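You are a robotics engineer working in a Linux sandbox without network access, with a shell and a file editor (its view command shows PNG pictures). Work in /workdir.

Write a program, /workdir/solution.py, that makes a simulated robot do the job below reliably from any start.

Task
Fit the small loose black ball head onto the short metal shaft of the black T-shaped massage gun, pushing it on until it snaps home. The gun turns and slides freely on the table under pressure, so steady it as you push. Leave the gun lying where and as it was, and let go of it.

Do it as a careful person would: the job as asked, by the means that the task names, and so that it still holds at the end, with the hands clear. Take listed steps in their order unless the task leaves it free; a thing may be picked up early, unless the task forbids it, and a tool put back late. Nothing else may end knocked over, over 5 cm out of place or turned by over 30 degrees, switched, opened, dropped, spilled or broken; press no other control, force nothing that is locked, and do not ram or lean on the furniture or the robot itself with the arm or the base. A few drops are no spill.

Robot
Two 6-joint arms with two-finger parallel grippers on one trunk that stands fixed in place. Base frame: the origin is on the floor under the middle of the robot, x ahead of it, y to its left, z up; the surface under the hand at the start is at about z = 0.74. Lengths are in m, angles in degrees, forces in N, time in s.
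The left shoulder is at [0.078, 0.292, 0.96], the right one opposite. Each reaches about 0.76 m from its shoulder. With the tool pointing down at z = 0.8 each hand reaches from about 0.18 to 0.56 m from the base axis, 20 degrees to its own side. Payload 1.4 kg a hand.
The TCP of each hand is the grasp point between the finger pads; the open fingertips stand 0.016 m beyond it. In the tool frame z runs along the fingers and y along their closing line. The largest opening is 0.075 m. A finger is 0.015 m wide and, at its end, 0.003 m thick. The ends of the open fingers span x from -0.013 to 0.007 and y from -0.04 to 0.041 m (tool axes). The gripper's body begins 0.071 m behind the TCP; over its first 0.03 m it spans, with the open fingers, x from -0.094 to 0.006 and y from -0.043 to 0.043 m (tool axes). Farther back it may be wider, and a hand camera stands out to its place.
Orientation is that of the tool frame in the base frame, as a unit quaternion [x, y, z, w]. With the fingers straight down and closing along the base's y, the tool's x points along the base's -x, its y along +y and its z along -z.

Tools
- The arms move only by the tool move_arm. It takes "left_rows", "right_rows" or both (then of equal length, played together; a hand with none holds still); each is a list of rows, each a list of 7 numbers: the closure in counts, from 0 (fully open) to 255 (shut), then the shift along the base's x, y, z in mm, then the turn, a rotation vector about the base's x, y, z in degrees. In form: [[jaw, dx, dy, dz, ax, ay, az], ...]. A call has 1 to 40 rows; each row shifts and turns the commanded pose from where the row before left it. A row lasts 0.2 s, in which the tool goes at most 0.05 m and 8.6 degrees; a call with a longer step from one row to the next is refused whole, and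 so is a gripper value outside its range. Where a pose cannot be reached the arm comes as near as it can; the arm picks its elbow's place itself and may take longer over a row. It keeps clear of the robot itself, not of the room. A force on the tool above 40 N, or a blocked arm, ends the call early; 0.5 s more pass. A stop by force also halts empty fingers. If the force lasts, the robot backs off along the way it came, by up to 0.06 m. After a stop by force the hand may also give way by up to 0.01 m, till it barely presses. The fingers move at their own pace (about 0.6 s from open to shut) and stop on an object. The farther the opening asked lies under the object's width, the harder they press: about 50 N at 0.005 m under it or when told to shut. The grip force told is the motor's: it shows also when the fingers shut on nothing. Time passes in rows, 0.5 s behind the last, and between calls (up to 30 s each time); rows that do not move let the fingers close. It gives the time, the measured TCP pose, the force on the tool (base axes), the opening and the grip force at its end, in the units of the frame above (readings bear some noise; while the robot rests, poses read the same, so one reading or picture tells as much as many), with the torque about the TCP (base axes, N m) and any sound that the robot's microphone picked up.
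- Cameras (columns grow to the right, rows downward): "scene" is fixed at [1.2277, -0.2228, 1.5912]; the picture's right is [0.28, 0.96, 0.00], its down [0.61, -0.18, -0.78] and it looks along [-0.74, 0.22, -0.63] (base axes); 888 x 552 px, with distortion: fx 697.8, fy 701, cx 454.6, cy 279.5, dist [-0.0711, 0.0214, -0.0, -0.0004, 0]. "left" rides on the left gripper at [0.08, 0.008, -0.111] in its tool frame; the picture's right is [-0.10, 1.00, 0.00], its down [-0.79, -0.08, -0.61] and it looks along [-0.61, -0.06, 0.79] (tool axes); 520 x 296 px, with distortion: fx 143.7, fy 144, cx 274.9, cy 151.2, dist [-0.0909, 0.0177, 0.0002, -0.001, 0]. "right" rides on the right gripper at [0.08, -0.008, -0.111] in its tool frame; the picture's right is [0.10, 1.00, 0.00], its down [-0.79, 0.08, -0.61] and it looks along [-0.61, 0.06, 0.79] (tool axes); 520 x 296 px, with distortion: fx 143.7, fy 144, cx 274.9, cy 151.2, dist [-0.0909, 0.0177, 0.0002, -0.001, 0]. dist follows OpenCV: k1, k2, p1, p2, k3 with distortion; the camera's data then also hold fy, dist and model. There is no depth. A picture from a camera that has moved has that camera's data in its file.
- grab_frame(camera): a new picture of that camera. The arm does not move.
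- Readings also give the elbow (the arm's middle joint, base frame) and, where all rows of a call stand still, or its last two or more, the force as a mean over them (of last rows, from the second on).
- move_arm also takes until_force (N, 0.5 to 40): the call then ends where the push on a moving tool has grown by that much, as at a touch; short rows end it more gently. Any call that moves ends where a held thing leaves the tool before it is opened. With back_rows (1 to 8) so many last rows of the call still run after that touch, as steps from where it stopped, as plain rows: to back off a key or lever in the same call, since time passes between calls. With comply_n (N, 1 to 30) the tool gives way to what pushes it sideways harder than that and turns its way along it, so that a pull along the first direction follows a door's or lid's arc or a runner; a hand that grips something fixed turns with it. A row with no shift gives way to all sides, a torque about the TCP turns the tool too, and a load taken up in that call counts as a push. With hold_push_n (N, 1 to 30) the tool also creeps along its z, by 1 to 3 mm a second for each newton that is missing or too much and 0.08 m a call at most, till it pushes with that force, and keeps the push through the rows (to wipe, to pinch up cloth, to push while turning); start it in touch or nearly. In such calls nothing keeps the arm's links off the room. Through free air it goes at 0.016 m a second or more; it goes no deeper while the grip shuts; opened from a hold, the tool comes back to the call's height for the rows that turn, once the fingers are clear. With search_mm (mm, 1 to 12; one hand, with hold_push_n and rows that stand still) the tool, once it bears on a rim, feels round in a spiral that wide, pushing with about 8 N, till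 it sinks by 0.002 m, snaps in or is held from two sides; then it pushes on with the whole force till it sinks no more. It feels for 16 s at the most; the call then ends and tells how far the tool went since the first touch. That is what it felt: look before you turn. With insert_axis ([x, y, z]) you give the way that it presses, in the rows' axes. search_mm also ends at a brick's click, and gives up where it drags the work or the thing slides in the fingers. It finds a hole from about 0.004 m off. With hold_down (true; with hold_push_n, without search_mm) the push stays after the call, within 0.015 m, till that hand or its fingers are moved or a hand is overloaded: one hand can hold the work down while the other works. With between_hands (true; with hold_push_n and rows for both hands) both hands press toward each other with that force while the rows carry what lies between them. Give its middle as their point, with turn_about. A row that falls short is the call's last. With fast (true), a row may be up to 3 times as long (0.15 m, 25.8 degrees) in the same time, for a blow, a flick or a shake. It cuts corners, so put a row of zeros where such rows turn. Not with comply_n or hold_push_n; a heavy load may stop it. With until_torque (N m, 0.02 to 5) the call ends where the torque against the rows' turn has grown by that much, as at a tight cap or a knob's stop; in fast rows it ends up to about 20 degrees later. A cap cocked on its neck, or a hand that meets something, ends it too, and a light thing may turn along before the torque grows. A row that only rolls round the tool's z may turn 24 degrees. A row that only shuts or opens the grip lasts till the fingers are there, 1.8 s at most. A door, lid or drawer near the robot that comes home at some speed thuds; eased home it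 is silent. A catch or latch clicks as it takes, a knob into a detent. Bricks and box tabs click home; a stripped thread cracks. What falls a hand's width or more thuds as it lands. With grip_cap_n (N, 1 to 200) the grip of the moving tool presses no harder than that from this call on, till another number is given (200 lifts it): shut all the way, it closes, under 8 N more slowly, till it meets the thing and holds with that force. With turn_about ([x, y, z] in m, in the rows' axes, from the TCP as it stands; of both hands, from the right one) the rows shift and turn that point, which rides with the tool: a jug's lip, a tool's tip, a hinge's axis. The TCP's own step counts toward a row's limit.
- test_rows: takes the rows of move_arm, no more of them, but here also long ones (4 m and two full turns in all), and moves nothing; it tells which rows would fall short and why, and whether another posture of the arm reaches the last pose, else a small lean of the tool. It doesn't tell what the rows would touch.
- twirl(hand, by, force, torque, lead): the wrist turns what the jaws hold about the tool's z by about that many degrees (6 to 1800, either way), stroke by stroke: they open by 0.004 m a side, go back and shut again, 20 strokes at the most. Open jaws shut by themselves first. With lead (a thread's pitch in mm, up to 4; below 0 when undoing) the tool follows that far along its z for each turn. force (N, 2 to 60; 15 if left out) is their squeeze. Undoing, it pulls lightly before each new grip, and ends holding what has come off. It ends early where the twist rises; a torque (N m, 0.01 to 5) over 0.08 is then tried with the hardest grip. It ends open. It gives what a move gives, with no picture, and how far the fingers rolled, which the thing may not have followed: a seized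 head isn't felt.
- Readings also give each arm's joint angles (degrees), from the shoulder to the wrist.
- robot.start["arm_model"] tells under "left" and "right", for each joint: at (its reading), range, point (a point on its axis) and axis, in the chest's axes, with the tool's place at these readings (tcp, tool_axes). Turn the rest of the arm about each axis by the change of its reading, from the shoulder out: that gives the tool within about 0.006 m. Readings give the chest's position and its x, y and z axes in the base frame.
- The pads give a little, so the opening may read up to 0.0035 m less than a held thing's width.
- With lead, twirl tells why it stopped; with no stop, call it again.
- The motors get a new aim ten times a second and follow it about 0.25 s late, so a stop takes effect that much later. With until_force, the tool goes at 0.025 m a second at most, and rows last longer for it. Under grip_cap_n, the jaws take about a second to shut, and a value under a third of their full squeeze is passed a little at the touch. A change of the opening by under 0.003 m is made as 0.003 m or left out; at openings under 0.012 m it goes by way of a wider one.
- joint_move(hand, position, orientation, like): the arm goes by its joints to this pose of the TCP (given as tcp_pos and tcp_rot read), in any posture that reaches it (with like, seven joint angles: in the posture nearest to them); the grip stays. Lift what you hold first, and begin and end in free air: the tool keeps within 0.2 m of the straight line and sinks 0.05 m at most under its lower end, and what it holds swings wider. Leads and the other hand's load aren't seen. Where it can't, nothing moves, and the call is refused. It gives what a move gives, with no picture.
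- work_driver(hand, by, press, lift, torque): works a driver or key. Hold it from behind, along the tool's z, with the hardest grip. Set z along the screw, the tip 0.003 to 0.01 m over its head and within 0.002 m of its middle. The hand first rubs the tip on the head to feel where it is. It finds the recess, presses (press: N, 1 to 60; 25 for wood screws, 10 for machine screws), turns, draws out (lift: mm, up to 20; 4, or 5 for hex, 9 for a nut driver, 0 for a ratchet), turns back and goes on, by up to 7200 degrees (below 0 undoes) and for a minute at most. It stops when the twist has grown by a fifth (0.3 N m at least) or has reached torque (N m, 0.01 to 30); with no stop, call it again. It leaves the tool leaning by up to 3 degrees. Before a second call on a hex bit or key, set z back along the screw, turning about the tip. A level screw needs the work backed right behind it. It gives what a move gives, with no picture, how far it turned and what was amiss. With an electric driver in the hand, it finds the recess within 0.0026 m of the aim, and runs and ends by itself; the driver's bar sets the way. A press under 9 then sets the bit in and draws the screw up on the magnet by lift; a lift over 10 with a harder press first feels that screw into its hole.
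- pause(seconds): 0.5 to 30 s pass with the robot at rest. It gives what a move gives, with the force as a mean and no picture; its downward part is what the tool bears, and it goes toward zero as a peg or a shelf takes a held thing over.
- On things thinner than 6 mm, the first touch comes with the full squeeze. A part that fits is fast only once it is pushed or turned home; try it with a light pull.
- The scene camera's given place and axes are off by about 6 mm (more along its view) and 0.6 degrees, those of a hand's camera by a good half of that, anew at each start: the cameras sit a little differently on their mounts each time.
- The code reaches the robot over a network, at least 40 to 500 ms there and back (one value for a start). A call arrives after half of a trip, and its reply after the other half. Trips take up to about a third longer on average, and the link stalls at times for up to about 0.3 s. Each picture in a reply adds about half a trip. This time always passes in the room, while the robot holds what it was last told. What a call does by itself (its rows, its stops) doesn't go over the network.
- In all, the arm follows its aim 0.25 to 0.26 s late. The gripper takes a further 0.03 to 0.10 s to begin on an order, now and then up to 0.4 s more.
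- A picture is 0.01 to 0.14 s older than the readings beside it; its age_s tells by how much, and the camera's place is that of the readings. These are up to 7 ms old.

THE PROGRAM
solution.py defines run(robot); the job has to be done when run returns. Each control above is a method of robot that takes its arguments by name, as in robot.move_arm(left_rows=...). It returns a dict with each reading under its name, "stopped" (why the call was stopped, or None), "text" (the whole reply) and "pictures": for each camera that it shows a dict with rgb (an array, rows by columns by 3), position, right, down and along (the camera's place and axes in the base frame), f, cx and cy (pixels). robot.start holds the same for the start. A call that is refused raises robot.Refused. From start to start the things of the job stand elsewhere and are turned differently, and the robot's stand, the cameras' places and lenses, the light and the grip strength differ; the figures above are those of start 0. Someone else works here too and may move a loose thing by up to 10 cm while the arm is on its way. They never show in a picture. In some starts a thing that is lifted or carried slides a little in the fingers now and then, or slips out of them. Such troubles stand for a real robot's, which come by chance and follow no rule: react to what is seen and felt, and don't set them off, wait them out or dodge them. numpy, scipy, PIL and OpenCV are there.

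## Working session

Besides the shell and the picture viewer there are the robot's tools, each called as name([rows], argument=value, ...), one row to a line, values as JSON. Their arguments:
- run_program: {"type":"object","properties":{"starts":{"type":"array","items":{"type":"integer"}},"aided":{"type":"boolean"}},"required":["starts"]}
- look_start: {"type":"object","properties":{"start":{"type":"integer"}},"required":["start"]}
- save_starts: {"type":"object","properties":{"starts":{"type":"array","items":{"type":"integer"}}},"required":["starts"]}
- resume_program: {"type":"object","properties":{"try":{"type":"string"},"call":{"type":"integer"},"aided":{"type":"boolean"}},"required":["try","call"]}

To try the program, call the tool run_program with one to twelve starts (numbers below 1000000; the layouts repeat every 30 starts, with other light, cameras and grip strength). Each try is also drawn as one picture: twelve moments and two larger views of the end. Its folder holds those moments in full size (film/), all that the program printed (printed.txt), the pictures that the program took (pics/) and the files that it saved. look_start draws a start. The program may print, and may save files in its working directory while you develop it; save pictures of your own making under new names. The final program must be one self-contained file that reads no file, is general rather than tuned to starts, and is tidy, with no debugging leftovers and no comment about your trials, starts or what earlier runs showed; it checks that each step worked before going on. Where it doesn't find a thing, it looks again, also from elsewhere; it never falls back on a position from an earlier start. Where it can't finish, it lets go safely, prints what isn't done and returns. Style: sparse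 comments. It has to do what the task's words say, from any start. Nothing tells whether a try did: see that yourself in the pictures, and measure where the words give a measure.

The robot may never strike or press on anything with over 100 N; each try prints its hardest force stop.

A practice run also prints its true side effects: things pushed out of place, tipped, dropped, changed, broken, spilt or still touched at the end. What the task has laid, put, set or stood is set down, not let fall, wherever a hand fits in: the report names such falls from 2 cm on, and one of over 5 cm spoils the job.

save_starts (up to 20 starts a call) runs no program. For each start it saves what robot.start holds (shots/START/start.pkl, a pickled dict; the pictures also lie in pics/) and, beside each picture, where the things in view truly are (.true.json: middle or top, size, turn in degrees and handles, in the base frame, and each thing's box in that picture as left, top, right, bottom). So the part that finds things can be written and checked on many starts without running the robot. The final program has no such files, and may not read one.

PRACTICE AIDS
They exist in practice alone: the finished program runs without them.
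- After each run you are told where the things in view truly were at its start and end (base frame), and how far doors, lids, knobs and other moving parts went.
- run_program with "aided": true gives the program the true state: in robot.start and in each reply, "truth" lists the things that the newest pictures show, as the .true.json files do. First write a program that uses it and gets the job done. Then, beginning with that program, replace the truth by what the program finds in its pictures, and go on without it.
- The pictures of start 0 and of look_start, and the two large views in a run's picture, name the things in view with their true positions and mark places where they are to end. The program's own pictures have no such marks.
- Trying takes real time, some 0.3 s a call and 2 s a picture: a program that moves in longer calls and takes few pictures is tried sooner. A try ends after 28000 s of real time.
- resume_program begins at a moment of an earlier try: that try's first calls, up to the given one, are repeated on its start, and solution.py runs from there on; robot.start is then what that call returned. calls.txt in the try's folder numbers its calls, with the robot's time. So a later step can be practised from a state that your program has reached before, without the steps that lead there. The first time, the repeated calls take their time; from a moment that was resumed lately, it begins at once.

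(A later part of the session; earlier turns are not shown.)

```bash
cd /workdir; cat dev/p1.py
```

```text
"""Fit the loose ball head onto the shaft of the massage gun.

One hand steadies the gun where it lies while the other picks the ball up, keeps it the same way up
and pushes it on. Lengths are in m, forces in N and angles in rad.
"""
from contextlib import suppress
from itertools import product

import cv2
import numpy as np
from scipy.ndimage import map_coordinates, maximum_filter
from scipy.spatial.distance import cdist
from scipy.spatial.transform import Rotation

HANDS = ("left", "right")
OTHER = {"left": "right", "right": "left"}
UP = np.array([0.0, 0.0, 1.0])
DEG = np.pi / 180
TABLE = 0.74
WORK_SPOT = np.array([0.43, 0.05])  # well within the reach of both hands

# Gun frame: origin in the middle of the barrel's front face, x along the shaft, z up.
# A cylinder is (one end, other end, radius).
BARREL = (np.array([-0.105, 0, 0]), np.zeros(3), 0.021)
HANDLE = (np.array([-0.06, 0, 0]), np.array([-0.06, -0.115, 0]), 0.018)
SHAFT = (np.zeros(3), np.array([0.013, 0, 0]), 0.004)
GUN_MIDDLE = np.array([-0.056, -0.035, 0])
SEAT = np.array([0.028, 0, 0.0005])
BALL_RADIUS = 0.015


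class Trouble(Exception):
    """A step did not work."""


def unit(v):
    return v / np.linalg.norm(v, axis=-1, keepdims=True)


def dot(a, b):
    return (a * b).sum(-1)


def size(v):
    return np.linalg.norm(v, axis=-1)


def rot(vector):
    return cv2.Rodrigues(np.asarray(vector, float))[0]


def rotvec(matrix):
    return Rotation.from_matrix(matrix).as_rotvec()


def turn(angle):
    return Rotation.from_rotvec(np.multiply.outer(angle, UP)).as_matrix()


def grid(*axes):
    return np.stack(np.meshgrid(*axes, indexing="ij"), -1).reshape(-1, len(axes)).astype(float)


# ---------------------------------------------------------------- arms

# Joints: swing, shoulder, elbow, wrist pitch, wrist yaw, roll.
ARM_BASE = {"left": np.array([0.06, 0.3, 0.96]), "right": np.array([0.06, -0.3, 0.96])}
SHOULDER_OFFSET, UPPER_ARM, FOREARM, WRIST_LINK = 0.02, 0.264, 0.2523, 0.074
FOREARM_KINK = 13.76 * DEG
WRIST_IN_TOOL = np.array([-0.044, 0, -0.1663])
JOINT_MIN = np.array([-140, -88, 12, -88, -78, -118]) * DEG
JOINT_MAX = np.array([140, 118, 149, 88, 78, 118]) * DEG
STIFFNESS = np.array([80.0, 80, 80, 10, 10, 10])
BEAM_CORNER = np.array([0.16, 0.87])

# Tool frame; a finger's y counts outward from its pad.
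FINGER_SPHERES = np.array([
    [-0.003, 0.002, 0.009, 0.007], [-0.004, 0.004, -0.004, 0.010], [-0.008, 0.009, -0.022, 0.014],
    [-0.010, 0.012, -0.040, 0.016], [-0.036, 0.010, -0.040, 0.014], [-0.012, 0.016, -0.062, 0.018],
    [-0.045, 0.016, -0.062, 0.018], [-0.078, 0.016, -0.062, 0.018]])
PALM_SPHERES = np.array([
    [-0.02, 0.022, -0.084, 0.026], [-0.02, -0.022, -0.084, 0.026], [-0.07, 0.022, -0.084, 0.026],
    [-0.07, -0.022, -0.084, 0.026], [-0.044, 0, -0.12, 0.034], [-0.044, 0, -0.166, 0.04],
    [0.01, 0, -0.114, 0.013], [0.04, 0, -0.116, 0.013], [0.062, 0, -0.118, 0.016], [0.087, 0, -0.12, 0.024]])
FINGER_CORNERS = np.array([
    [0.006, 0, 0.016], [0.006, 0.003, 0.016], [-0.005, 0, 0.016], [-0.005, 0.003, 0.016],
    [0.006, 0, -0.07], [0.006, 0.036, -0.06], [-0.075, 0, -0.065], [-0.075, 0.02, -0.065]])
FINGER_INNER_EDGE = np.array([[-0.001, 0, 0.0156], [-0.0056, 0, 0.0136], [-0.0085, 0, 0.0107], [-0.018, 0, -0.0006]])
FINGER_OUTER_EDGE = np.array([[0.005, 0.0044, 0.0075], [0.005, 0.0077, -0.0079], [0.005, 0.0155, -0.0267]])
FINGER_PARTS = 2 * len(FINGER_SPHERES)


def inverse(hand, position, axes):
    """Joint angles for tool poses, NaN where out of reach."""
    wrist = position + axes @ WRIST_IN_TOOL - ARM_BASE[hand]
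    swing = np.arctan2(wrist[..., 1], wrist[..., 0])
    ahead = np.stack([np.cos(swing), np.sin(swing), 0 * swing], -1)
    across = np.cross(UP, ahead)
    x, z = axes[..., 0], axes[..., 2]
    slope = np.arctan2(z[..., 2], dot(z, ahead))
    slope = np.where(slope > np.pi / 2, slope - 2 * np.pi, slope)
    x0 = np.cross(across, np.cos(slope)[..., None] * ahead + np.sin(slope)[..., None] * UP)
    out = dot(wrist, ahead) - SHOULDER_OFFSET - WRIST_LINK * np.cos(slope)
    high = wrist[..., 2] - WRIST_LINK * np.sin(slope)
    cosine = (out ** 2 + high ** 2 - UPPER_ARM ** 2 - FOREARM ** 2) / (2 * UPPER_ARM * FOREARM)
    bend = np.arccos(np.where(abs(cosine) <= 1, cosine, np.nan))
    rise = np.arctan2(high, out) + np.arctan2(FOREARM * np.sin(bend), UPPER_ARM + FOREARM * np.cos(bend))
    return np.stack([swing, np.pi / 2 - rise, bend, rise - bend - FOREARM_KINK - slope,
                     np.arcsin(np.clip(dot(z, across), -1, 1)), np.arctan2(dot(x, np.cross(z, x0)), dot(x, x0))], -1)


def chain(hand, joints):
    """Tool position and axes, and a point on each joint's axis with its direction."""
    swing, shoulder, bend, pitch, yaw, roll = np.moveaxis(joints[..., None], -2, 0)
    ahead = np.cos(swing) * [1, 0, 0] + np.sin(swing) * [0, 1, 0]
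    across = np.cross(UP, ahead)
    points = [ARM_BASE[hand] + 0 * ahead, ARM_BASE[hand] + SHOULDER_OFFSET * ahead]
    slope = np.pi / 2
    for length, angle in ((UPPER_ARM, shoulder), (FOREARM, bend), (WRIST_LINK, pitch + FOREARM_KINK)):
        slope = slope - angle
        link = np.cos(slope) * ahead + np.sin(slope) * UP
        points.append(points[-1] + length * link)
    z = np.cos(yaw) * link + np.sin(yaw) * across
    x0 = np.cross(across, link)
    x = np.cos(roll) * x0 + np.sin(roll) * np.cross(z, x0)
    axes = np.stack([x, np.cross(z, x), z], -1)
    directions = np.stack([UP + 0 * z, across, across, across, -x0, z], -2)
    return points[-1] - axes @ WRIST_IN_TOOL, axes, np.stack(points + points[-1:], -2), directions


def forward(hand, joints):
    return chain(hand, joints)[:2]


def jacobian(hand, joints):
    position, _, points, directions = chain(hand, joints)
    return np.cross(directions, position - points).T


def joint_margin(joints):
    return np.nan_to_num(np.minimum(joints - JOINT_MIN, JOINT_MAX - joints).min(-1), nan=-1.0)


def finger(points, side, gap):
    return (points[:, :3] + [0, gap / 2, 0]) * [1, side, 1]


def arm_spheres(hand, joints, gap):
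    """Centres and radii of spheres that cover an arm, the fingers first."""
    position, axes, points, directions = chain(hand, joints)
    local = np.vstack([finger(FINGER_SPHERES, 1, gap), finger(FINGER_SPHERES, -1, gap), PALM_SPHERES[:, :3]])
    shoulder, elbow, pitch, wrist = (points[..., i, :] for i in (1, 2, 3, 4))
    motor = directions[..., 4, :]
    links = [wrist + 0.065 * motor, pitch, (pitch + wrist) / 2 + 0.03 * motor]
    links += [elbow + (pitch - elbow) * k + 0.02 * UP for k in (0, 0.25, 0.5, 0.75)]
    links += [shoulder + (elbow - shoulder) * k for k in (0.3, 0.55, 0.8)]
    centres = np.concatenate([position[..., None, :] + local @ np.swapaxes(axes, -1, -2), np.stack(links, -2)], -2)
    return centres, np.r_[FINGER_SPHERES[:, 3], FINGER_SPHERES[:, 3], PALM_SPHERES[:, 3], 0.042, 0.048, 0.04, [0.045] * 7]


# ---------------------------------------------------------------- outlines

def cylinder_distance(points, cylinder):
    a, b, radius = cylinder
    length, axis = size(b - a), unit(b - a)
    along = (points - a) @ axis
    beside = size(points - a - along[..., None] * axis) - radius
    beyond = abs(along - length / 2) - length / 2
    return np.minimum(np.maximum(beside, beyond), 0) + np.hypot(np.maximum(beside, 0), np.maximum(beyond, 0))


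def gun_distance(points, gun):
    local = (points - gun[0]) @ gun[1]
    return np.minimum(cylinder_distance(local, BARREL), cylinder_distance(local, HANDLE))


def sight_meets(eye, points, cylinder):
    a, b, radius = cylinder
    length, axis = size(b - a), unit(b - a)
    ray, origin = points - eye, eye - a
    flat_ray, flat_origin = ray - np.outer(ray @ axis, axis), origin - (origin @ axis) * axis
    square, half = dot(flat_ray, flat_ray), flat_ray @ flat_origin
    root = np.sqrt(np.maximum(half ** 2 - square * (flat_origin @ flat_origin - radius ** 2), 0))
    ends = np.sort(np.outer([-origin @ axis, length - origin @ axis], 1 / (ray @ axis + 1e-12)), 0)
    return np.maximum((-half - root) / square, ends[0]) < np.minimum((-half + root) / square, ends[1])


def circle(axis, count):
    u = unit(np.cross(axis, [0.3, 0.5, 0.8]))
    angle = np.arange(count) * 2 * np.pi / count
    return np.outer(np.cos(angle), u) + np.outer(np.sin(angle), np.cross(axis, u))


def gun_outline(eye):
    """Points of the gun's silhouette as seen from eye, and their outward normals."""
    points, normals = [], []
    for a, b, radius in (BARREL, HANDLE):
        axis = unit(b - a)
        toward = eye - a - ((eye - a) @ axis) * axis
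        sine = min(radius / size(toward), 1)
        for side in (1, -1):
            normal = sine * unit(toward) + side * np.sqrt(1 - sine ** 2) * np.cross(axis, unit(toward))
            points.append(a + np.outer(np.linspace(0.03, 0.97, 32), b - a) + radius * normal)
            normals.append(np.tile(normal, (32, 1)))
        ring = circle(axis, 44)
        for end in (a, b):
            points.append(end + radius * ring)
            normal = unit(np.cross(np.cross(axis, ring), points[-1] - eye))
            normals.append(normal * np.sign(dot(normal, points[-1] - (a + b) / 2))[:, None])
    points, normals = np.vstack(points), np.vstack(normals)
    hidden = np.any([sight_meets(eye, points + step * normals, part) for step in (0.0002, 0.003)
                     for part in (BARREL, HANDLE, SHAFT[:2] + (0.005,))], 0)
    return points[~hidden], normals[~hidden]


def ball_outline(eye):
    sine = BALL_RADIUS / size(eye)
    normals = sine * unit(eye) + np.sqrt(1 - sine ** 2) * circle(unit(eye), 48)
    return BALL_RADIUS * normals, normals


def finger_outline(eye, gap):
    points, normals = [], []
    for side in (1, -1):
        for edge, outward in ((FINGER_INNER_EDGE, -side), (FINGER_OUTER_EDGE, side)):
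            corners = finger(edge, side, gap)
            for a, b in zip(corners, corners[1:]):
                count = int(size(b - a) / 0.002)
                points.append(a + np.outer((np.arange(count) + 0.5) / count, b - a))
                normal = unit(np.cross(b - a, points[-1] - eye))
                normals.append(normal * np.sign(normal[:, 1:2]) * outward)
    return np.vstack(points), np.vstack(normals)


BLOB = np.vstack([np.sin(a) * UP + np.cos(a) * circle(UP, 12) for a in np.linspace(-1.4, 1.4, 7)])


# ---------------------------------------------------------------- seeing

class View:
    """A picture with its lens."""

    def __init__(self, picture):
        self.rgb = np.asarray(picture["rgb"])
        self.grey = self.rgb.astype(np.float32).mean(2) + 8
        self.tone = np.log(cv2.GaussianBlur(self.grey, (0, 0), 0.7))
        self.position = np.array(picture["position"], float)
        self.axes = Rotation.from_matrix(np.array([picture[k] for k in ("right", "down", "along")]).T).as_matrix()
        self.focal = np.array([picture["f"], picture.get("fy", picture["f"])])
        self.centre = np.array([picture["cx"], picture["cy"]])
        self.distortion = np.array(picture.get("dist", np.zeros(5)), float)

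    def project(self, points, eye, axes):
        local = (points - eye) @ axes
        depth = np.maximum(local[..., 2], 0.004)
        x, y = local[..., 0] / depth, local[..., 1] / depth
        k1, k2, p1, p2, k3 = self.distortion
        r2 = np.minimum(x * x + y * y, 8)
        radial = 1 + r2 * (k1 + r2 * (k2 + r2 * k3))
        return np.stack([x * radial + 2 * p1 * x * y + p2 * (r2 + 2 * x * x),
                         y * radial + 2 * p2 * x * y + p1 * (r2 + 2 * y * y)], -1) * self.focal + self.centre

    def sample(self, image, pixels):
        index = np.clip(np.rint(pixels), 0, np.array(image.shape[::-1]) - 1).astype(int)
        return image[index[..., 1], index[..., 0]]

    def edges(self, pixels, normals, reach):
        """How far along each normal a dark thing gives way to the bright table, and whether it clearly does."""
        steps = np.arange(-reach.max() - 2.5, reach.max() + 2.6, 0.25)
        line = pixels[:, None] + normals[:, None] * steps[:, None]
        profile = map_coordinates(self.grey, [line[..., 1], line[..., 0]], order=1, mode="nearest")
        slope = (profile[:, 14:-6] - profile[:, 6:-14]) / np.sqrt(profile[:, 14:-6])
        peak = (slope * (abs(steps[10:-10]) <= reach[:, None])).argmax(1)
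        window = np.take_along_axis(profile, peak[:, None] + np.arange(21), 1)
        dark, bright = window[:, :3].mean(1), window[:, -3:].mean(1)
        share = np.clip((window - dark[:, None]) / np.maximum(bright - dark, 1)[:, None], -0.2, 1.2)
        offset = steps[peak + 10] + 0.25 * (10.5 - share.sum(1))
        steep = share[:, 15] - share[:, 5] > 0.55
        return offset, (bright > 1.5 * dark) & steep & (abs(offset) < reach)


GUN, BALL = slice(0, 6), slice(6, 9)
POSE_ERROR = {"scene": slice(9, 15), "left": slice(15, 21), "right": slice(21, 27)}
MOUNT_ERROR = {"left": slice(27, 30), "right": slice(30, 33)}
EDGE_BIAS = {"scene": 33, "left": 34, "right": 35}
HAND_SPREAD = np.r_[[0.005] * 3, [3 * DEG] * 3]
LOOSE = {"gun": (GUN, np.array([0.05, 0.05, 0.0004, 0.005, 0.003, 0.4])), "ball": (BALL, np.array([0.05, 0.05, 0.0002]))}

NEARBY = grid(*[np.arange(-0.015, 0.0151, 0.003)] * 2, np.arange(-0.012, 0.0121, 0.004))


def on_table(thing, state):
    """A loose thing's part of the state, with the thing lying on the table."""
    return [*state[:2], TABLE + 0.0203, 0.02, 0, state[5]] if thing == "gun" else [*state[BALL][:2], TABLE + BALL_RADIUS]


class Tracker:
    """Kalman filter over the gun, the ball and the errors of arms and cameras, fed by outline edges.

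    The gun is its middle with roll, pitch and yaw; the ball is in the frame of its bearer, a hand or the gun, if it has one.
    """

    def __init__(self, start):
        self.state = np.r_[WORK_SPOT, np.zeros(4), WORK_SPOT, np.zeros(28)]
        self.cov = np.diag(np.r_[LOOSE["gun"][1], LOOSE["ball"][1], [0.008] * 3, [0.6 * DEG] * 3,
                                 HAND_SPREAD, HAND_SPREAD, [0.003] * 6, [0.3] * 3] ** 2)
        self.known, self.gripped, self.bearer = set(), set(), None
        self.read, self.gap, self.force, self.mount = {}, {}, {}, {}
        self.follow(start)
        for hand in HANDS:
            view, (position, axes) = View(start["pictures"][hand]), self.read[hand]
            self.mount[hand] = (view.position - position) @ axes, axes.T @ view.axes

    @property
    def carrier(self):
        return self.bearer if self.bearer in HANDS else None

    def frame(self, thing, state=None):
        """Position and axes of the gun, the ball or a hand's tool."""
        state = self.state if state is None else state
        if thing == "gun":
            axes = rot(state[5] * UP) @ rot([state[3], state[4], 0])
            return state[:3] - axes @ GUN_MIDDLE, axes
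        if thing == "ball":
            position, axes = self.frame(self.bearer, state) if self.bearer else (np.zeros(3), np.eye(3))
            return position + axes @ state[BALL], np.eye(3)
        position, axes = self.read[thing]
< truncated lines 328-355 >
...(keep, keep)
        self.loosen(POSE_ERROR[hand], drift)
        self.read[hand] = position, axes

    def loosen(self, part, spread):
        self.cov[part, part] += np.diag(np.square(spread))

    def reset(self, part, value, spread):
        self.state[part] = value
        self.cov[part, :] = self.cov[:, part] = 0
        self.loosen(part, spread)

    def take_ball(self, hand):
        def in_tool(state):
            position, axes = self.frame(hand, state)
            return np.r_[state[GUN], (state[BALL] - position) @ axes, state[BALL.stop:]]
        slope = derivative(in_tool, self.state)
        self.state, self.cov, self.bearer = in_tool(self.state), slope @ self.cov @ slope.T, hand
        self.loosen(BALL, [0.0007] * 3)
        self.reset(slice(7, 8), 0, [0.0003])
        self.gripped.add("ball")

    def seat_ball(self):
        self.bearer = "gun"
        self.reset(BALL, SEAT, [0.001] * 3)

    def lose_ball(self):
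        self.reset(BALL, self.frame("ball")[0], LOOSE["ball"][1])
        self.bearer = None
        self.gripped.discard("ball")
        self.known.discard("ball")

    def settle_gun(self, play):
        """Take the gun to lie flat on the table, having shifted by about `play`."""
        self.loosen(GUN, play * np.array([1, 1, 0, 0, 0, 10]))
        self.reset(slice(2, 5), on_table("gun", self.state)[2:5], play * np.array([0.3, 4, 4]))

    def carry_gun(self, hand, before):
        """Let the gun follow the hand that has slid it, whose frame was `before`."""
        position, axes = self.frame(hand)
        self.state[:2] = (position + axes @ before[1].T @ (self.state[:3] - before[0]))[:2]
        self.state[5] += rotvec(axes @ before[1].T)[2]
        self.settle_gun(0.004)

    def touch_table(self, hand):
        """Take in that something bears a hand up: the table, if the fingertips are near it."""
        tips = np.vstack([finger(FINGER_INNER_EDGE, side, self.gap[hand]) for side in (1, -1)])

        def height(state):
            return self.placed(hand, tips, state)[:, 2].min(keepdims=True) - TABLE
        if height(self.state) < 0.015:
            self.loosen(POSE_ERROR[hand], 0.4 * HAND_SPREAD)
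            slope = derivative(height, self.state)
            gain = self.cov @ slope.T / (slope @ self.cov @ slope.T + 0.0005 ** 2)
            self.state, self.cov = self.state - gain @ height(self.state), self.cov - gain @ slope @ self.cov

    def eye(self, camera, view, state):
        if camera == "scene":
            error = state[POSE_ERROR[camera]]
            return view.position + error[:3], rot(error[3:]) @ view.axes
        position, axes = self.frame(camera, state)
        return position + axes @ (self.mount[camera][0] + state[MOUNT_ERROR[camera]]), axes @ self.mount[camera][1]

    def outline(self, thing, eye, state):
        origin, axes = self.frame(thing, state)
        eye = (eye - origin) @ axes
        if thing in HANDS:
            return finger_outline(eye, self.gap[thing])
        return gun_outline(eye) if thing == "gun" else ball_outline(eye)

    def placed(self, thing, points, state):
        origin, axes = self.frame(thing, state)
        return origin + points @ axes.T

    def cover(self, camera, view, state):
        """The pixels that each known thing and each arm takes up."""
        bodies = {"ball": [self.placed("ball", BALL_RADIUS * BLOB, state)], "gun": [
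            self.placed("gun", np.vstack([end + r * circle(unit(b - a), 24) for end in (a, (a + b) / 2, b)]), state)
            for a, b, r in (BARREL, HANDLE, SHAFT)]}
        eye, axes = self.eye(camera, view, state)
        for hand in HANDS:
            centres, radii = arm_spheres(hand, self.joints(hand), self.gap[hand])
            centres = self.placed(hand, (centres - self.read[hand][0]) @ self.read[hand][1], state)
            bodies[hand] = [self.placed(hand, finger(FINGER_CORNERS, side, self.gap[hand]), state) for side in (1, -1)]
            bodies[hand] += [centre + radius * BLOB for centre, radius in zip(centres[FINGER_PARTS:], radii[FINGER_PARTS:])
                             if (centre - eye) @ axes[:, 2] > 0.6 * radius]
        masks = {thing: np.zeros(view.grey.shape, np.uint8) for thing in bodies}
        for thing, clouds in bodies.items():
            for cloud in clouds:
                cloud = cloud[(cloud - eye) @ axes[:, 2] > 0.004]
                if len(cloud):
                    cv2.fillConvexPoly(masks[thing], cv2.convexHull(np.rint(view.project(cloud, eye, axes)).astype(np.int32)), 1)
        return masks

    @staticmethod
    def open_to_view(masks, but=None):
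        free = ~np.any([mask for thing, mask in masks.items() if thing != but], 0)
        free[:3] = free[-3:] = free[:, :3] = free[:, -3:] = False
        return free

    def match(self, camera, view, thing, state, free, shifts, depth):
        """For each shift of a thing, how well a dark-on-bright outline fits there (1 at best) and how much of it shows."""
        eye, axes = self.eye(camera, view, state)
        points, normals = self.outline(thing, eye, state)
        skip = 1
        if thing in LOOSE:
            skip, depth = 3, np.clip(3.2 * size(self.frame(thing, state)[0] - eye) / view.focal[0], depth, 0.009)
        inner, outer = (view.project(self.placed(thing, (points + k * normals)[::skip], state) + shifts[:, None], eye, axes)
                        for k in (-depth, depth))
        shown = view.sample(free, inner) & view.sample(free, outer)
        contrast = np.clip((view.sample(view.tone, outer) - view.sample(view.tone, inner)) / 0.3 - 1, -1, 1)
        return (contrast * shown).sum(1) / np.maximum(shown.sum(1), 1), shown.mean(1)

    def search(self, camera, view, thing, state, free, shifts, turns, depth, least):
        """The state with a thing shifted and turned to where at least a share `least` of it fits best, and that fit."""
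        best, found = 0, (None, 0)
        frame = self.frame(self.bearer, state)[1] if thing == "ball" and self.bearer else np.eye(3)
        for angle in turns if thing == "gun" else [0]:
            trial = state.copy()
            trial[5] += angle
            fit, shown = self.match(camera, view, thing, trial, free, shifts, depth)
            score = np.where((fit > 0.55) & (shown > least), fit * np.sqrt(shown), 0)
            score -= 0.08 * size(shifts) / size(shifts).max() + 0.02 * abs(angle) / max(turns)
            if score.max() > best:
                best, found = score.max(), (trial, fit[score.argmax()])
                trial[LOOSE[thing][0]][:3] += shifts[score.argmax()] @ frame
        return found

    def find(self, camera, view, thing, state, free):
        """The state with a thing put about where the picture shows it, or None."""
        near = NEARBY, np.array([0, -4, 4]) * DEG, 0.004, 0.12
        known, part = thing in self.known, LOOSE[thing][0]
        found, fit = self.search(camera, view, thing, state, free, *near) if known else (None, 0)
        if fit > 0.85 or thing in self.gripped:
            return found
        lying = state.copy()
        lying[part] = on_table(thing, state)
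        step, span, swing = (0.008 if thing == "gun" else 0.004), (0.14 if known else 0.3), (40 if known else 180)
        shifts = grid(np.arange(-span, span, step), 1.2 * np.arange(-span, span, step), [0])
        rough, better = self.search(camera, view, thing, lying, free, shifts, np.arange(-swing, swing + 1, 10) * DEG, step + 0.001, 0.45)
        if better < max(fit + 0.1, 0.6):
            return found
        refined, _ = self.search(camera, view, thing, rough, free, *near)
        return rough if refined is None else refined

    def calibrate(self, hand, picture):
        """Find how a hand's camera sits from the open fingers in its picture."""
        view, state = View(picture), self.state.copy()
        shifts = grid(*[np.arange(-0.009, 0.0091, 0.001)] * 3)
        free = self.open_to_view(self.cover(hand, view, state), hand)
        fit, _ = self.match(hand, view, hand, state, free, shifts @ self.frame(hand)[1].T, 0.002)
        state[MOUNT_ERROR[hand]] -= shifts[(fit - 10 * size(shifts)).argmax()]
        self.state, self.cov = self.fit(hand, view, [hand], state, 3)[:2]

    def fit(self, camera, view, things, state, reach):
        """Refine a state against the edges; also gives its clash with the belief and how much of each outline was found and shows."""
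        prior = np.linalg.inv(self.cov)
        for stage, reach in enumerate(np.geomspace(reach, 1.5, 5 + int(reach / 7))):
            if stage in (0, 2, 4):
                masks = self.cover(camera, view, state)
                free = {thing: self.open_to_view(masks, thing) for thing in things}
            eye = self.eye(camera, view, state)
            outlines = {thing: self.outline(thing, eye[0], state) for thing in things}

            def pixels(state, out=0.0):
                points = [self.placed(thing, points + out * normals, state) for thing, (points, normals) in outlines.items()]
                return view.project(np.vstack(points), *self.eye(camera, view, state))
            at = pixels(state)
            millimetre = pixels(state, 0.001) - at + 1e-9
            normals, blur = unit(millimetre), np.hypot(0.45, 0.2 * size(millimetre))
            at = at + state[EDGE_BIAS[camera]] * normals
            owner = np.concatenate([[thing] * len(outlines[thing][0]) for thing in things])
            offset, clear = view.edges(at, normals, np.where(owner == "gun", reach, min(reach, 6)))
            shown = np.zeros(len(at), bool)
            for thing in things:
                shown |= (owner == thing) & np.all([view.sample(free[thing], at + k * normals) for k in (-2, 1, 4)], 0)
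            slope = derivative(lambda state: dot(pixels(state), normals) + state[EDGE_BIAS[camera]], state)
            step = np.zeros(len(state))
            for scale in np.geomspace(reach, max(reach / 4, 0.4), 4):
                weight = (clear & shown) / (1 + ((offset - slope @ step) / (2 * blur * scale)) ** 2) ** 2 / blur ** 2
                information = prior + slope.T @ (slope * weight[:, None])
                step = np.linalg.solve(information, slope.T @ (weight * offset) - prior @ (state - self.state))
            state = state + step
        good = clear & shown & (abs(offset - slope @ step) < 1.8 * blur)
        found = {thing: (good[owner == thing].mean(), shown[owner == thing].mean()) for thing in things}
        return state, np.linalg.inv(information), (state - self.state) @ prior @ (state - self.state), found

    def see(self, camera, picture):
        """Take in a picture; tells for the gun and the ball whether each is "seen", "missing" or "hidden"."""
        view = View(picture)
        if camera in HANDS:
            axes = view.axes @ self.mount[camera][1].T
            self.moved_to(camera, view.position - axes @ self.mount[camera][0], axes)
        self.loosen(GUN, [0.0001] * 3 + [0.001] * 3)
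        self.loosen(BALL, [0.0006, 0.0001, 0.0006] if camera == self.carrier else [0.0001] * 3)
        guess, things, report = self.state.copy(), [], {}
        for thing in LOOSE:
            free = self.open_to_view(self.cover(camera, view, guess), thing)
            fit, shown = self.match(camera, view, thing, guess, free, np.zeros((1, 3)), 0.004)
            report[thing] = "missing" if shown[0] > 0.3 and fit[0] < 0 else "hidden"
            found = self.find(camera, view, thing, guess, free)
            if found is not None:
                guess = found
                things.append(thing)
        fingers = [camera] if camera in HANDS and self.gap[camera] > 0.07 else []
        belief = self.state, self.cov
        anew = [thing for thing in things if thing not in self.known]
        while things:
            self.state, self.cov = belief[0].copy(), belief[1].copy()
            for thing in anew:
                self.reset(LOOSE[thing][0], on_table(thing, guess), LOOSE[thing][1])
            fits = [self.fit(camera, view, things + fingers, guess, 6)]
            if "gun" in things and fits[0][3]["gun"][0] < 0.85 * fits[0][3]["gun"][1]:
                fits.append(self.fit(camera, view, things + fingers, guess, 18))
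            state, cov, clash, found = max(fits, key=lambda fit: sum(good for good, _ in fit[3].values()) - 0.003 * fit[2])
            movable = [thing for thing in things if thing not in self.gripped and thing not in anew]
            poor = [thing for thing in things if found[thing][0] < max(0.08, (0.6 if thing in anew else 0.45) * found[thing][1])]
            if clash > 35 and movable:
                anew.append(max(movable, key=lambda thing: size((guess - belief[0])[LOOSE[thing][0]][:2])))
            elif poor:
                things.remove(poor[0])
                guess[LOOSE[poor[0]][0]] = belief[0][LOOSE[poor[0]][0]]
                anew = [thing for thing in things if thing not in self.known]
            else:
                belief = state, cov
                break
        self.state, self.cov = belief
        self.known.update(things)
        return {thing: "seen" if thing in things else report[thing] for thing in LOOSE}

    def clutter(self, pictures):
        """Heights of whatever else stands on the table, by carving out all that some picture shows as bare table."""
        cells = grid(*CLUTTER_AXES, TABLE + np.arange(0.008, 0.3, 0.015))
        near = np.minimum(gun_distance(cells, self.frame("gun")), size(cells - self.frame("ball")[0]) - BALL_RADIUS) < 0.025
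        busy, bare = np.zeros(len(cells), bool), near | (cells[:, 0] < 0.3)
        for camera, picture in pictures.items():
            view = View(picture)
            eye, axes = self.eye(camera, view, self.state)
            free = cv2.erode(self.open_to_view(self.cover(camera, view, self.state)).astype(np.uint8), np.ones((7, 7))) > 0
            pixels = view.project(cells, eye, axes)
            shown = view.sample(free, pixels) & ((cells - eye) @ axes[:, 2] > 0.05)
            middle = shown & (cells[:, 2] < TABLE + 0.01) & (size(cells[:, :2] - [0.42, 0]) < 0.2)
            if middle.any():
                level = np.percentile(view.sample(view.grey, pixels[middle]), 70)
                other = (view.grey < 0.5 * level) | (np.ptp(view.rgb, axis=2) > 0.3 * view.grey)
                other = cv2.morphologyEx(other.astype(np.uint8), cv2.MORPH_OPEN, np.ones((3, 3)))
                other = view.sample(cv2.morphologyEx(other, cv2.MORPH_CLOSE, np.ones((9, 9))), pixels) > 0
                busy |= shown & other
                bare |= shown & ~other
        filled = (busy & ~bare).reshape(len(CLUTTER_AXES[0]), len(CLUTTER_AXES[1]), -1)
        return 0.015 * cv2.medianBlur(np.cumprod(filled, 2).sum(2).astype(np.uint8), 3)


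CLUTTER_AXES = np.arange(0.1, 0.9, 0.01), np.arange(-0.55, 0.6, 0.01)


def derivative(function, state):
    base = function(state)
    return np.stack([(function(state + step) - base) / 1e-6 for step in 1e-6 * np.eye(len(state))], -1)
```

```bash
cd /workdir; sed -n 322,360p dev/p1.py; cat dev/p2.py
```

```text
            axes = rot(state[5] * UP) @ rot([state[3], state[4], 0])
            return state[:3] - axes @ GUN_MIDDLE, axes
        if thing == "ball":
            position, axes = self.frame(self.bearer, state) if self.bearer else (np.zeros(3), np.eye(3))
            return position + axes @ state[BALL], np.eye(3)
        position, axes = self.read[thing]
        error = state[POSE_ERROR[thing]]
        return position + error[:3], rot(error[3:]) @ axes

    def ball_on_gun(self):
        origin, axes = self.frame("gun")
        return (self.frame("ball")[0] - origin) @ axes

    def as_read(self, hand, position, axes):
        error = self.state[POSE_ERROR[hand]]
        return position - error[:3], rot(-error[3:]) @ axes

    def joints(self, hand):
        return inverse(hand, *self.read[hand])

    def follow(self, reply):
        for hand in HANDS:
            self.gap[hand], self.force[hand] = reply[hand + "_finger_gap"], np.array(reply[hand + "_wrist_force"])
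            self.moved_to(hand, np.array(reply[hand + "_tcp_pos"]), Rotation.from_quat(reply[hand + "_tcp_rot"]).as_matrix())

    def moved_to(self, hand, position, axes):
        before = self.read.get(hand, (position, axes))
        shift, angle = size(position - before[0]), size(rotvec(axes @ before[1].T))
        play = np.clip(0.4 * shift, 0.0001, 0.0006)
        drift = np.repeat([size([play, 0.02 * shift, 0.008 * angle]), size([4 * play, 0.1 * shift, 0.04 * angle])], 3)
        drift = np.minimum(drift, 0.95 * HAND_SPREAD)
        keep = np.ones(len(self.state))
        keep[POSE_ERROR[hand]] = np.sqrt(1 - (drift / HAND_SPREAD) ** 2)
        self.state, self.cov = self.state * keep, self.cov * np.outer(keep, keep)
        self.loosen(POSE_ERROR[hand], drift)
        self.read[hand] = position, axes

    def loosen(self, part, spread):
        self.cov[part, part] += np.diag(np.square(spread))


# ---------------------------------------------------------------- planning

OPEN, BALL_GAP, LOOSE_GAP = 0.075, 0.035, 0.045
BALL_IN_TOOL = np.array([-0.001, 0, 0.006])
GUN_IN_TOOL = np.array([0, 0, 0.006])
HOVER = 0.06
APPROACH = np.array([0.025, 0, 0.045])
# Grips on the gun: x, y, heading of the hand's camera side in degrees, and how poorly each takes the push.
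GUN_GRIPS = np.array([[-0.093, 0, 0, 0.3], [-0.093, 0, 180, 0.3], [-0.06, -0.042, 90, 0], [-0.06, -0.058, 90, 0.3],
                      [-0.06, -0.07, 270, 1.2], [-0.06, -0.088, 270, 2]])
GUN_TIPS = np.array([SEAT, BARREL[0], HANDLE[0], HANDLE[1], (HANDLE[0] + HANDLE[1]) / 2])
SLIDE_COST = 0.8


def tilted(lean, side):
    """Axes of a tool that points down with its camera toward +x, leant that way and tipped sideways (degrees)."""
    return Rotation.from_euler("YX", np.c_[lean, 180 + side], degrees=True).as_matrix()


def shortfall(value, least, enough):
    """0 where a clearance is ample, rising to 1 where it is just bearable, infinite below that."""
    return np.where(value >= least, (np.maximum(enough - value, 0) / (enough - least)) ** 2, np.inf)


def separation(a, b):
    """Clearance between each posture in a and each in b, both given as (centres, radii)."""
    flat = b[0].reshape(-1, 3)
    return np.array([((cdist(centres, flat) - a[1][:, None]).min(0).reshape(-1, len(b[1])) - b[1]).min(1)
                     for centres in a[0].reshape(-1, len(a[1]), 3)])


def between(first, second, share):
    """The gun's pose part way along a slide."""
    middles = [origin + axes @ GUN_MIDDLE for origin, axes in (first, second)]
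    axes = turn(share * rotvec(second[1] @ first[1].T)[2]) @ first[1]
    return middles[0] + share * (middles[1] - middles[0]) * [1, 1, 0] - axes @ GUN_MIDDLE, axes


def on(gun, points, axes=np.eye(3)):
    """Points and axes that are given in the gun's frame, in the base frame."""
    return gun[0] + points @ gun[1].T, gun[1] @ axes


class Planner:
    def __init__(self, tracker, clutter):
        self.tracker = tracker
        self.clutter = maximum_filter(clutter, footprint=size(grid(range(-4, 5), range(-4, 5))).reshape(9, 9) < 4.3)

    def room(self, centres, radii, gun=None):
        """Each sphere's clearance from the table, the gun, the robot's beam and the clutter."""
        gun = gun_distance(centres, gun or self.tracker.frame("gun")) - radii
        table = centres[..., 2] - radii - TABLE
        beam = size(np.maximum(centres[..., ::2] - BEAM_CORNER, 0)) - radii
        cell = [np.clip(np.searchsorted(axis, centres[..., i]), 0, len(axis) - 1) for i, axis in enumerate(CLUTTER_AXES)]
        heights = self.clutter[cell[0], cell[1]]
        return table, gun, beam, np.where(heights > 0, table - heights, 1)

    def rate(self, hand, positions, axes, gap, above, gun=None):
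        """Joints at and `above` tool poses, and their costs."""
        joints, raised = inverse(hand, positions, axes), inverse(hand, positions + above, axes)
        cost = shortfall(np.minimum(joint_margin(joints), joint_margin(raised)), 4 * DEG, 22 * DEG)
        centres, radii = arm_spheres(hand, np.nan_to_num(joints), gap)
        table, gun, beam, clutter = self.room(centres, radii, gun)
        cost += shortfall(table[:, FINGER_PARTS:].min(1), 0.008, 0.025) + 0.5 * shortfall(table.min(1), 0.001, 0.005)
        cost += 0.5 * shortfall(gun.min(1), 0.002, 0.008) + shortfall(beam.min(1), 0.015, 0.04)
        cost += np.clip(0.5 - clutter[:, 2:].min(1) / 0.02, 0, 1.5)
        return np.nan_to_num(joints), np.nan_to_num(raised), cost

    def holds(self, hand, gun):
        """Ways to grip the gun where it lies: tool poses in the gun frame and costs."""
        index, lean, side = grid(range(len(GUN_GRIPS)), range(-30, 46, 5), range(-16, 17, 8)).T
        grips = GUN_GRIPS[index.astype(int)]
        axes = turn(grips[:, 2] * DEG) @ tilted(lean, side)
        positions = grips[:, :3] * [1, 1, 0] - axes @ GUN_IN_TOOL
        cost = self.rate(hand, *on(gun, positions, axes), OPEN - 0.01, HOVER * UP)[2] + grips[:, 3] + (lean / 70) ** 2 + (side / 30) ** 2
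        return positions[cost < np.inf], axes[cost < np.inf], cost[cost < np.inf]

    def slides(self, hand, positions, axes, first, second):
        """For each grip, the joints after sliding the gun between two poses, and the cost of the worst moment."""
        poses = [between(first, second, share) for share in np.linspace(0, 1, 6)]
        joints, _, costs = zip(*(self.rate(hand, *on(gun, positions, axes), OPEN - 0.01, 0.01 * UP, gun) for gun in poses))
        crowding = np.array([(self.room(on(gun, GUN_TIPS)[0], 0.02)[3] < 0).sum() for gun in poses])
        smooth = abs(np.diff(joints, axis=0)).max((0, 2)) < 1
        return joints[-1], np.where(smooth, np.max(costs, 0) - costs[0], np.inf) + 1.5 * (crowding.max() - crowding[0])

    def fits(self, hand, tilts, gun):
        """Ways to bring the ball to the shaft with one of these tilts: their index, joints, axes in the gun frame, spheres, costs."""
        index, heading = grid(range(len(tilts)), range(0, 360, 6)).T
        index = index.astype(int)
        axes = turn(heading * DEG) @ tilts[index]
        skew = np.arctan2(abs(axes[:, 0, 1]), abs(axes[:, 1, 1]))
        usable = (skew < 37 * DEG) & (axes[:, 0, 0] < 0)
        index, axes, skew = index[usable], axes[usable], skew[usable]
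        joints, raised, cost = self.rate(hand, *on(gun, SEAT - axes @ BALL_IN_TOOL, axes), BALL_GAP, gun[1] @ APPROACH, gun)
        centres, radii = arm_spheres(hand, np.stack([joints, raised], 1), BALL_GAP)
        spheres = centres.reshape(len(joints), -1, 3), np.r_[radii, radii]
        return index, joints, axes, spheres, cost + (skew / (45 * DEG)) ** 2 + 0.3 * (1 + axes[:, 2, 2]) + 15 * axes[:, 2, 1] ** 2

    def can_fit(self, hand, axes):
        """Whether the ball can be brought to the shaft with these axes, the other arm staying as it is."""
        gun = self.tracker.frame("gun")
        joints, _, cost = self.rate(hand, *on(gun, SEAT - axes[None] @ BALL_IN_TOOL, axes[None]), BALL_GAP, gun[1] @ [0.01, 0, 0], gun)
        return cost[0] < np.inf and separation(self.spheres(OTHER[hand], self.tracker.joints(OTHER[hand])), self.spheres(hand, joints)) > 0.01

    def picks(self, hand, tilts):
        """Ways to pick the ball up, a row of headings for each tilt: joints, axes and costs."""
        axes = (turn(np.arange(0, 360, 10) * DEG) @ tilts[:, None]).reshape(-1, 3, 3)
        joints, _, cost = self.rate(hand, self.tracker.frame("ball")[0] - axes @ BALL_IN_TOOL, axes, OPEN - 0.01, HOVER * UP)
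        return joints.reshape(len(tilts), -1, 6), axes.reshape(len(tilts), -1, 3, 3), cost.reshape(len(tilts), -1)

    def places(self, gun):
        """Poses in which to work on the gun and their costs: first where it lies, then ever farther slid and turned."""
        middle = gun[0] + gun[1] @ GUN_MIDDLE
        places = [(0, gun)]
        for share, angle in grid((0, 0.5, 1), np.arange(-160, 161, 20) * DEG):
            shift, axes = share * np.r_[WORK_SPOT - middle[:2], 0], turn(angle) @ gun[1]
            places.append((SLIDE_COST + 2 * size(shift) + 0.3 * abs(angle), (middle + shift - axes @ GUN_MIDDLE, axes)))
        return sorted(places, key=lambda place: place[0])

    def plan(self, carriers=HANDS, held=None):
        """The best postures for both hands; `held` gives the tool's axes at the pick if the ball is already in hand."""
        best, lying = {"cost": np.inf}, self.tracker.frame("gun")
        tilts = tilted(*grid(range(-30, 46, 5), (-8, 0, 8)).T) if held is None else held[None]
        holds = {carrier: self.holds(OTHER[carrier], lying) for carrier in carriers}
        picks = {carrier: self.picks(carrier, tilts) for carrier in carriers if held is None}
        for (detour, place), carrier in product(self.places(lying), carriers):
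            positions, hold_axes, hold_cost = holds[carrier]
            if detour + hold_cost.min(initial=np.inf) >= best["cost"]:
                continue
            tilt, joints, fit_axes, fit_spheres, fit_cost = self.fits(carrier, tilts, place)
            if held is None:
                pick_joints, pick_axes, pick_cost = picks[carrier]
                pick_cost = 0.7 * pick_cost[tilt] + 0.1 * (pick_joints[tilt, :, 5] - joints[:, 5:]) ** 2
                fit_cost = fit_cost + pick_cost.min(1)
            if detour + hold_cost.min() + fit_cost.min() >= best["cost"]:
                continue
            hold_joints, slide_cost = self.slides(OTHER[carrier], positions, hold_axes, lying, place)
            hold_cost = hold_cost + slide_cost + detour
            for i in np.argsort(hold_cost):
                hopeful = np.flatnonzero(fit_cost + hold_cost[i] < best["cost"])
                if not len(hopeful):
                    break
                apart = separation(arm_spheres(OTHER[carrier], hold_joints[i], 0.045), (fit_spheres[0][hopeful], fit_spheres[1]))[0]
                cost = hold_cost[i] + fit_cost[hopeful] + 2 * shortfall(apart, 0.015, 0.05)
                j = hopeful[cost.argmin()]
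                if cost.min() < best["cost"]:
                    best = {"cost": cost.min(), "carrier": carrier, "hold": (positions[i], hold_axes[i]), "fit": fit_axes[j],
                            "pick": pick_axes[tilt[j], pick_cost[j].argmin()] if held is None else held,
                            "place": place if detour else None}
        if np.isinf(best["cost"]):
            raise Trouble("no posture lets both hands work on the gun")
        return best

    def spheres(self, hand, joints):
        return arm_spheres(hand, joints, self.tracker.gap[hand])

    def way(self, hand, start, goal, other):
        """Cost and corners of the best path between two postures, with the other arm at the joints `other`."""
        ends = forward(hand, np.array([start, goal]))
        home = unit(ARM_BASE[hand] * [1, 1.3, 0] - ends[0] * [1, 1, 0])
        paths = [np.array([start, goal])]
        if np.array_equal(start, goal):
            return 0, paths[0]
        for lift, back, forth in grid((0, 0.04, 0.09, 0.15), (0, 0.06, 0.14), (0, 0.06, 0.14))[1:]:
            shifted = inverse(hand, ends[0] + lift * UP + home * [[back], [forth]], ends[1])
            paths += [np.array([start, *shifted, goal]), np.array([start, shifted.mean(0), goal])]
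        best = np.inf, None
        for path in paths:
            length = size(np.diff(forward(hand, path)[0], axis=0)).sum()
            if joint_margin(path[1:]).min() < 2 * DEG or not length < best[0]:
                continue
            centres, radii = self.spheres(hand, np.vstack([np.linspace(a, b, 48 // (len(path) - 1)) for a, b in zip(path, path[1:])]))
            table, gun, beam, clutter = (values.min(1) for values in self.room(centres, radii))
            arm = separation(self.spheres(OTHER[hand], other), (centres, radii))[0]
            lack = [np.max(min(enough, *values[[0, -1]]) - values) for values, enough in
                    ((table, 0.04), (gun, 0.025), (beam, 0.03), (arm, 0.045), (clutter, 0.025))]
            cost = length + 20 * sum(lack[:4]) + 5 * lack[4]
            if cost < best[0] and arm.min() > min(0.012, arm[0] - 0.003) and min(table.min(), gun.min(), beam.min()) > -0.005:
                best = cost, path
        return best

    def passage(self, hand, start, goal, taken, other):
        """Paths that bring a hand to `goal`, the other arm first getting out of its way and clear of the spheres `taken`."""
        swing = 1 if hand == "right" else -1
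        position, axes = forward(OTHER[hand], other)
        inward = unit((ARM_BASE[OTHER[hand]] - position) * [1, 1, 0])
        offsets = grid((0, 0.04, 0.1, 0.16), (0, 0.05, 0.1, 0.15), np.arange(0, 1.3, 0.15))
        asides = inverse(OTHER[hand], position + np.outer(offsets[:, 0], UP) + np.outer(offsets[:, 1], inward), axes + np.zeros((len(offsets), 1, 1)))
        asides[:, 0] += swing * offsets[:, 2]
        asides = np.vstack([other, asides[1:][joint_margin(asides[1:]) > 3 * DEG]])
        spheres = self.spheres(OTHER[hand], asides)
        apart = separation(taken, spheres).min(0)
        _, gun, beam, clutter = (values.min(1) for values in self.room(*spheres))
        costs = size(forward(OTHER[hand], asides)[0] - position) + shortfall(apart, 0.012, 0.06)
        costs[1:] += 0.05 + (shortfall(np.minimum(gun, beam), 0.015, 0.04) + np.clip(1 - clutter / 0.03, 0, 2))[1:]
        best = np.inf, None
        for i in np.argsort(costs)[:12]:
            if costs[i] + size(forward(hand, goal)[0] - forward(hand, start)[0]) < best[0]:
                first, second = self.way(OTHER[hand], other, asides[i], start) if i else (0, None), self.way(hand, start, goal, asides[i])
                if costs[i] + 0.3 * first[0] + second[0] < best[0]:
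                    best = costs[i] + 0.3 * first[0] + second[0], [(OTHER[hand], first[1])] * bool(i) + [(hand, second[1])]
        if best[1] is None:
            raise Trouble(f"no clear way for the {hand} arm")
        return best[1]
```

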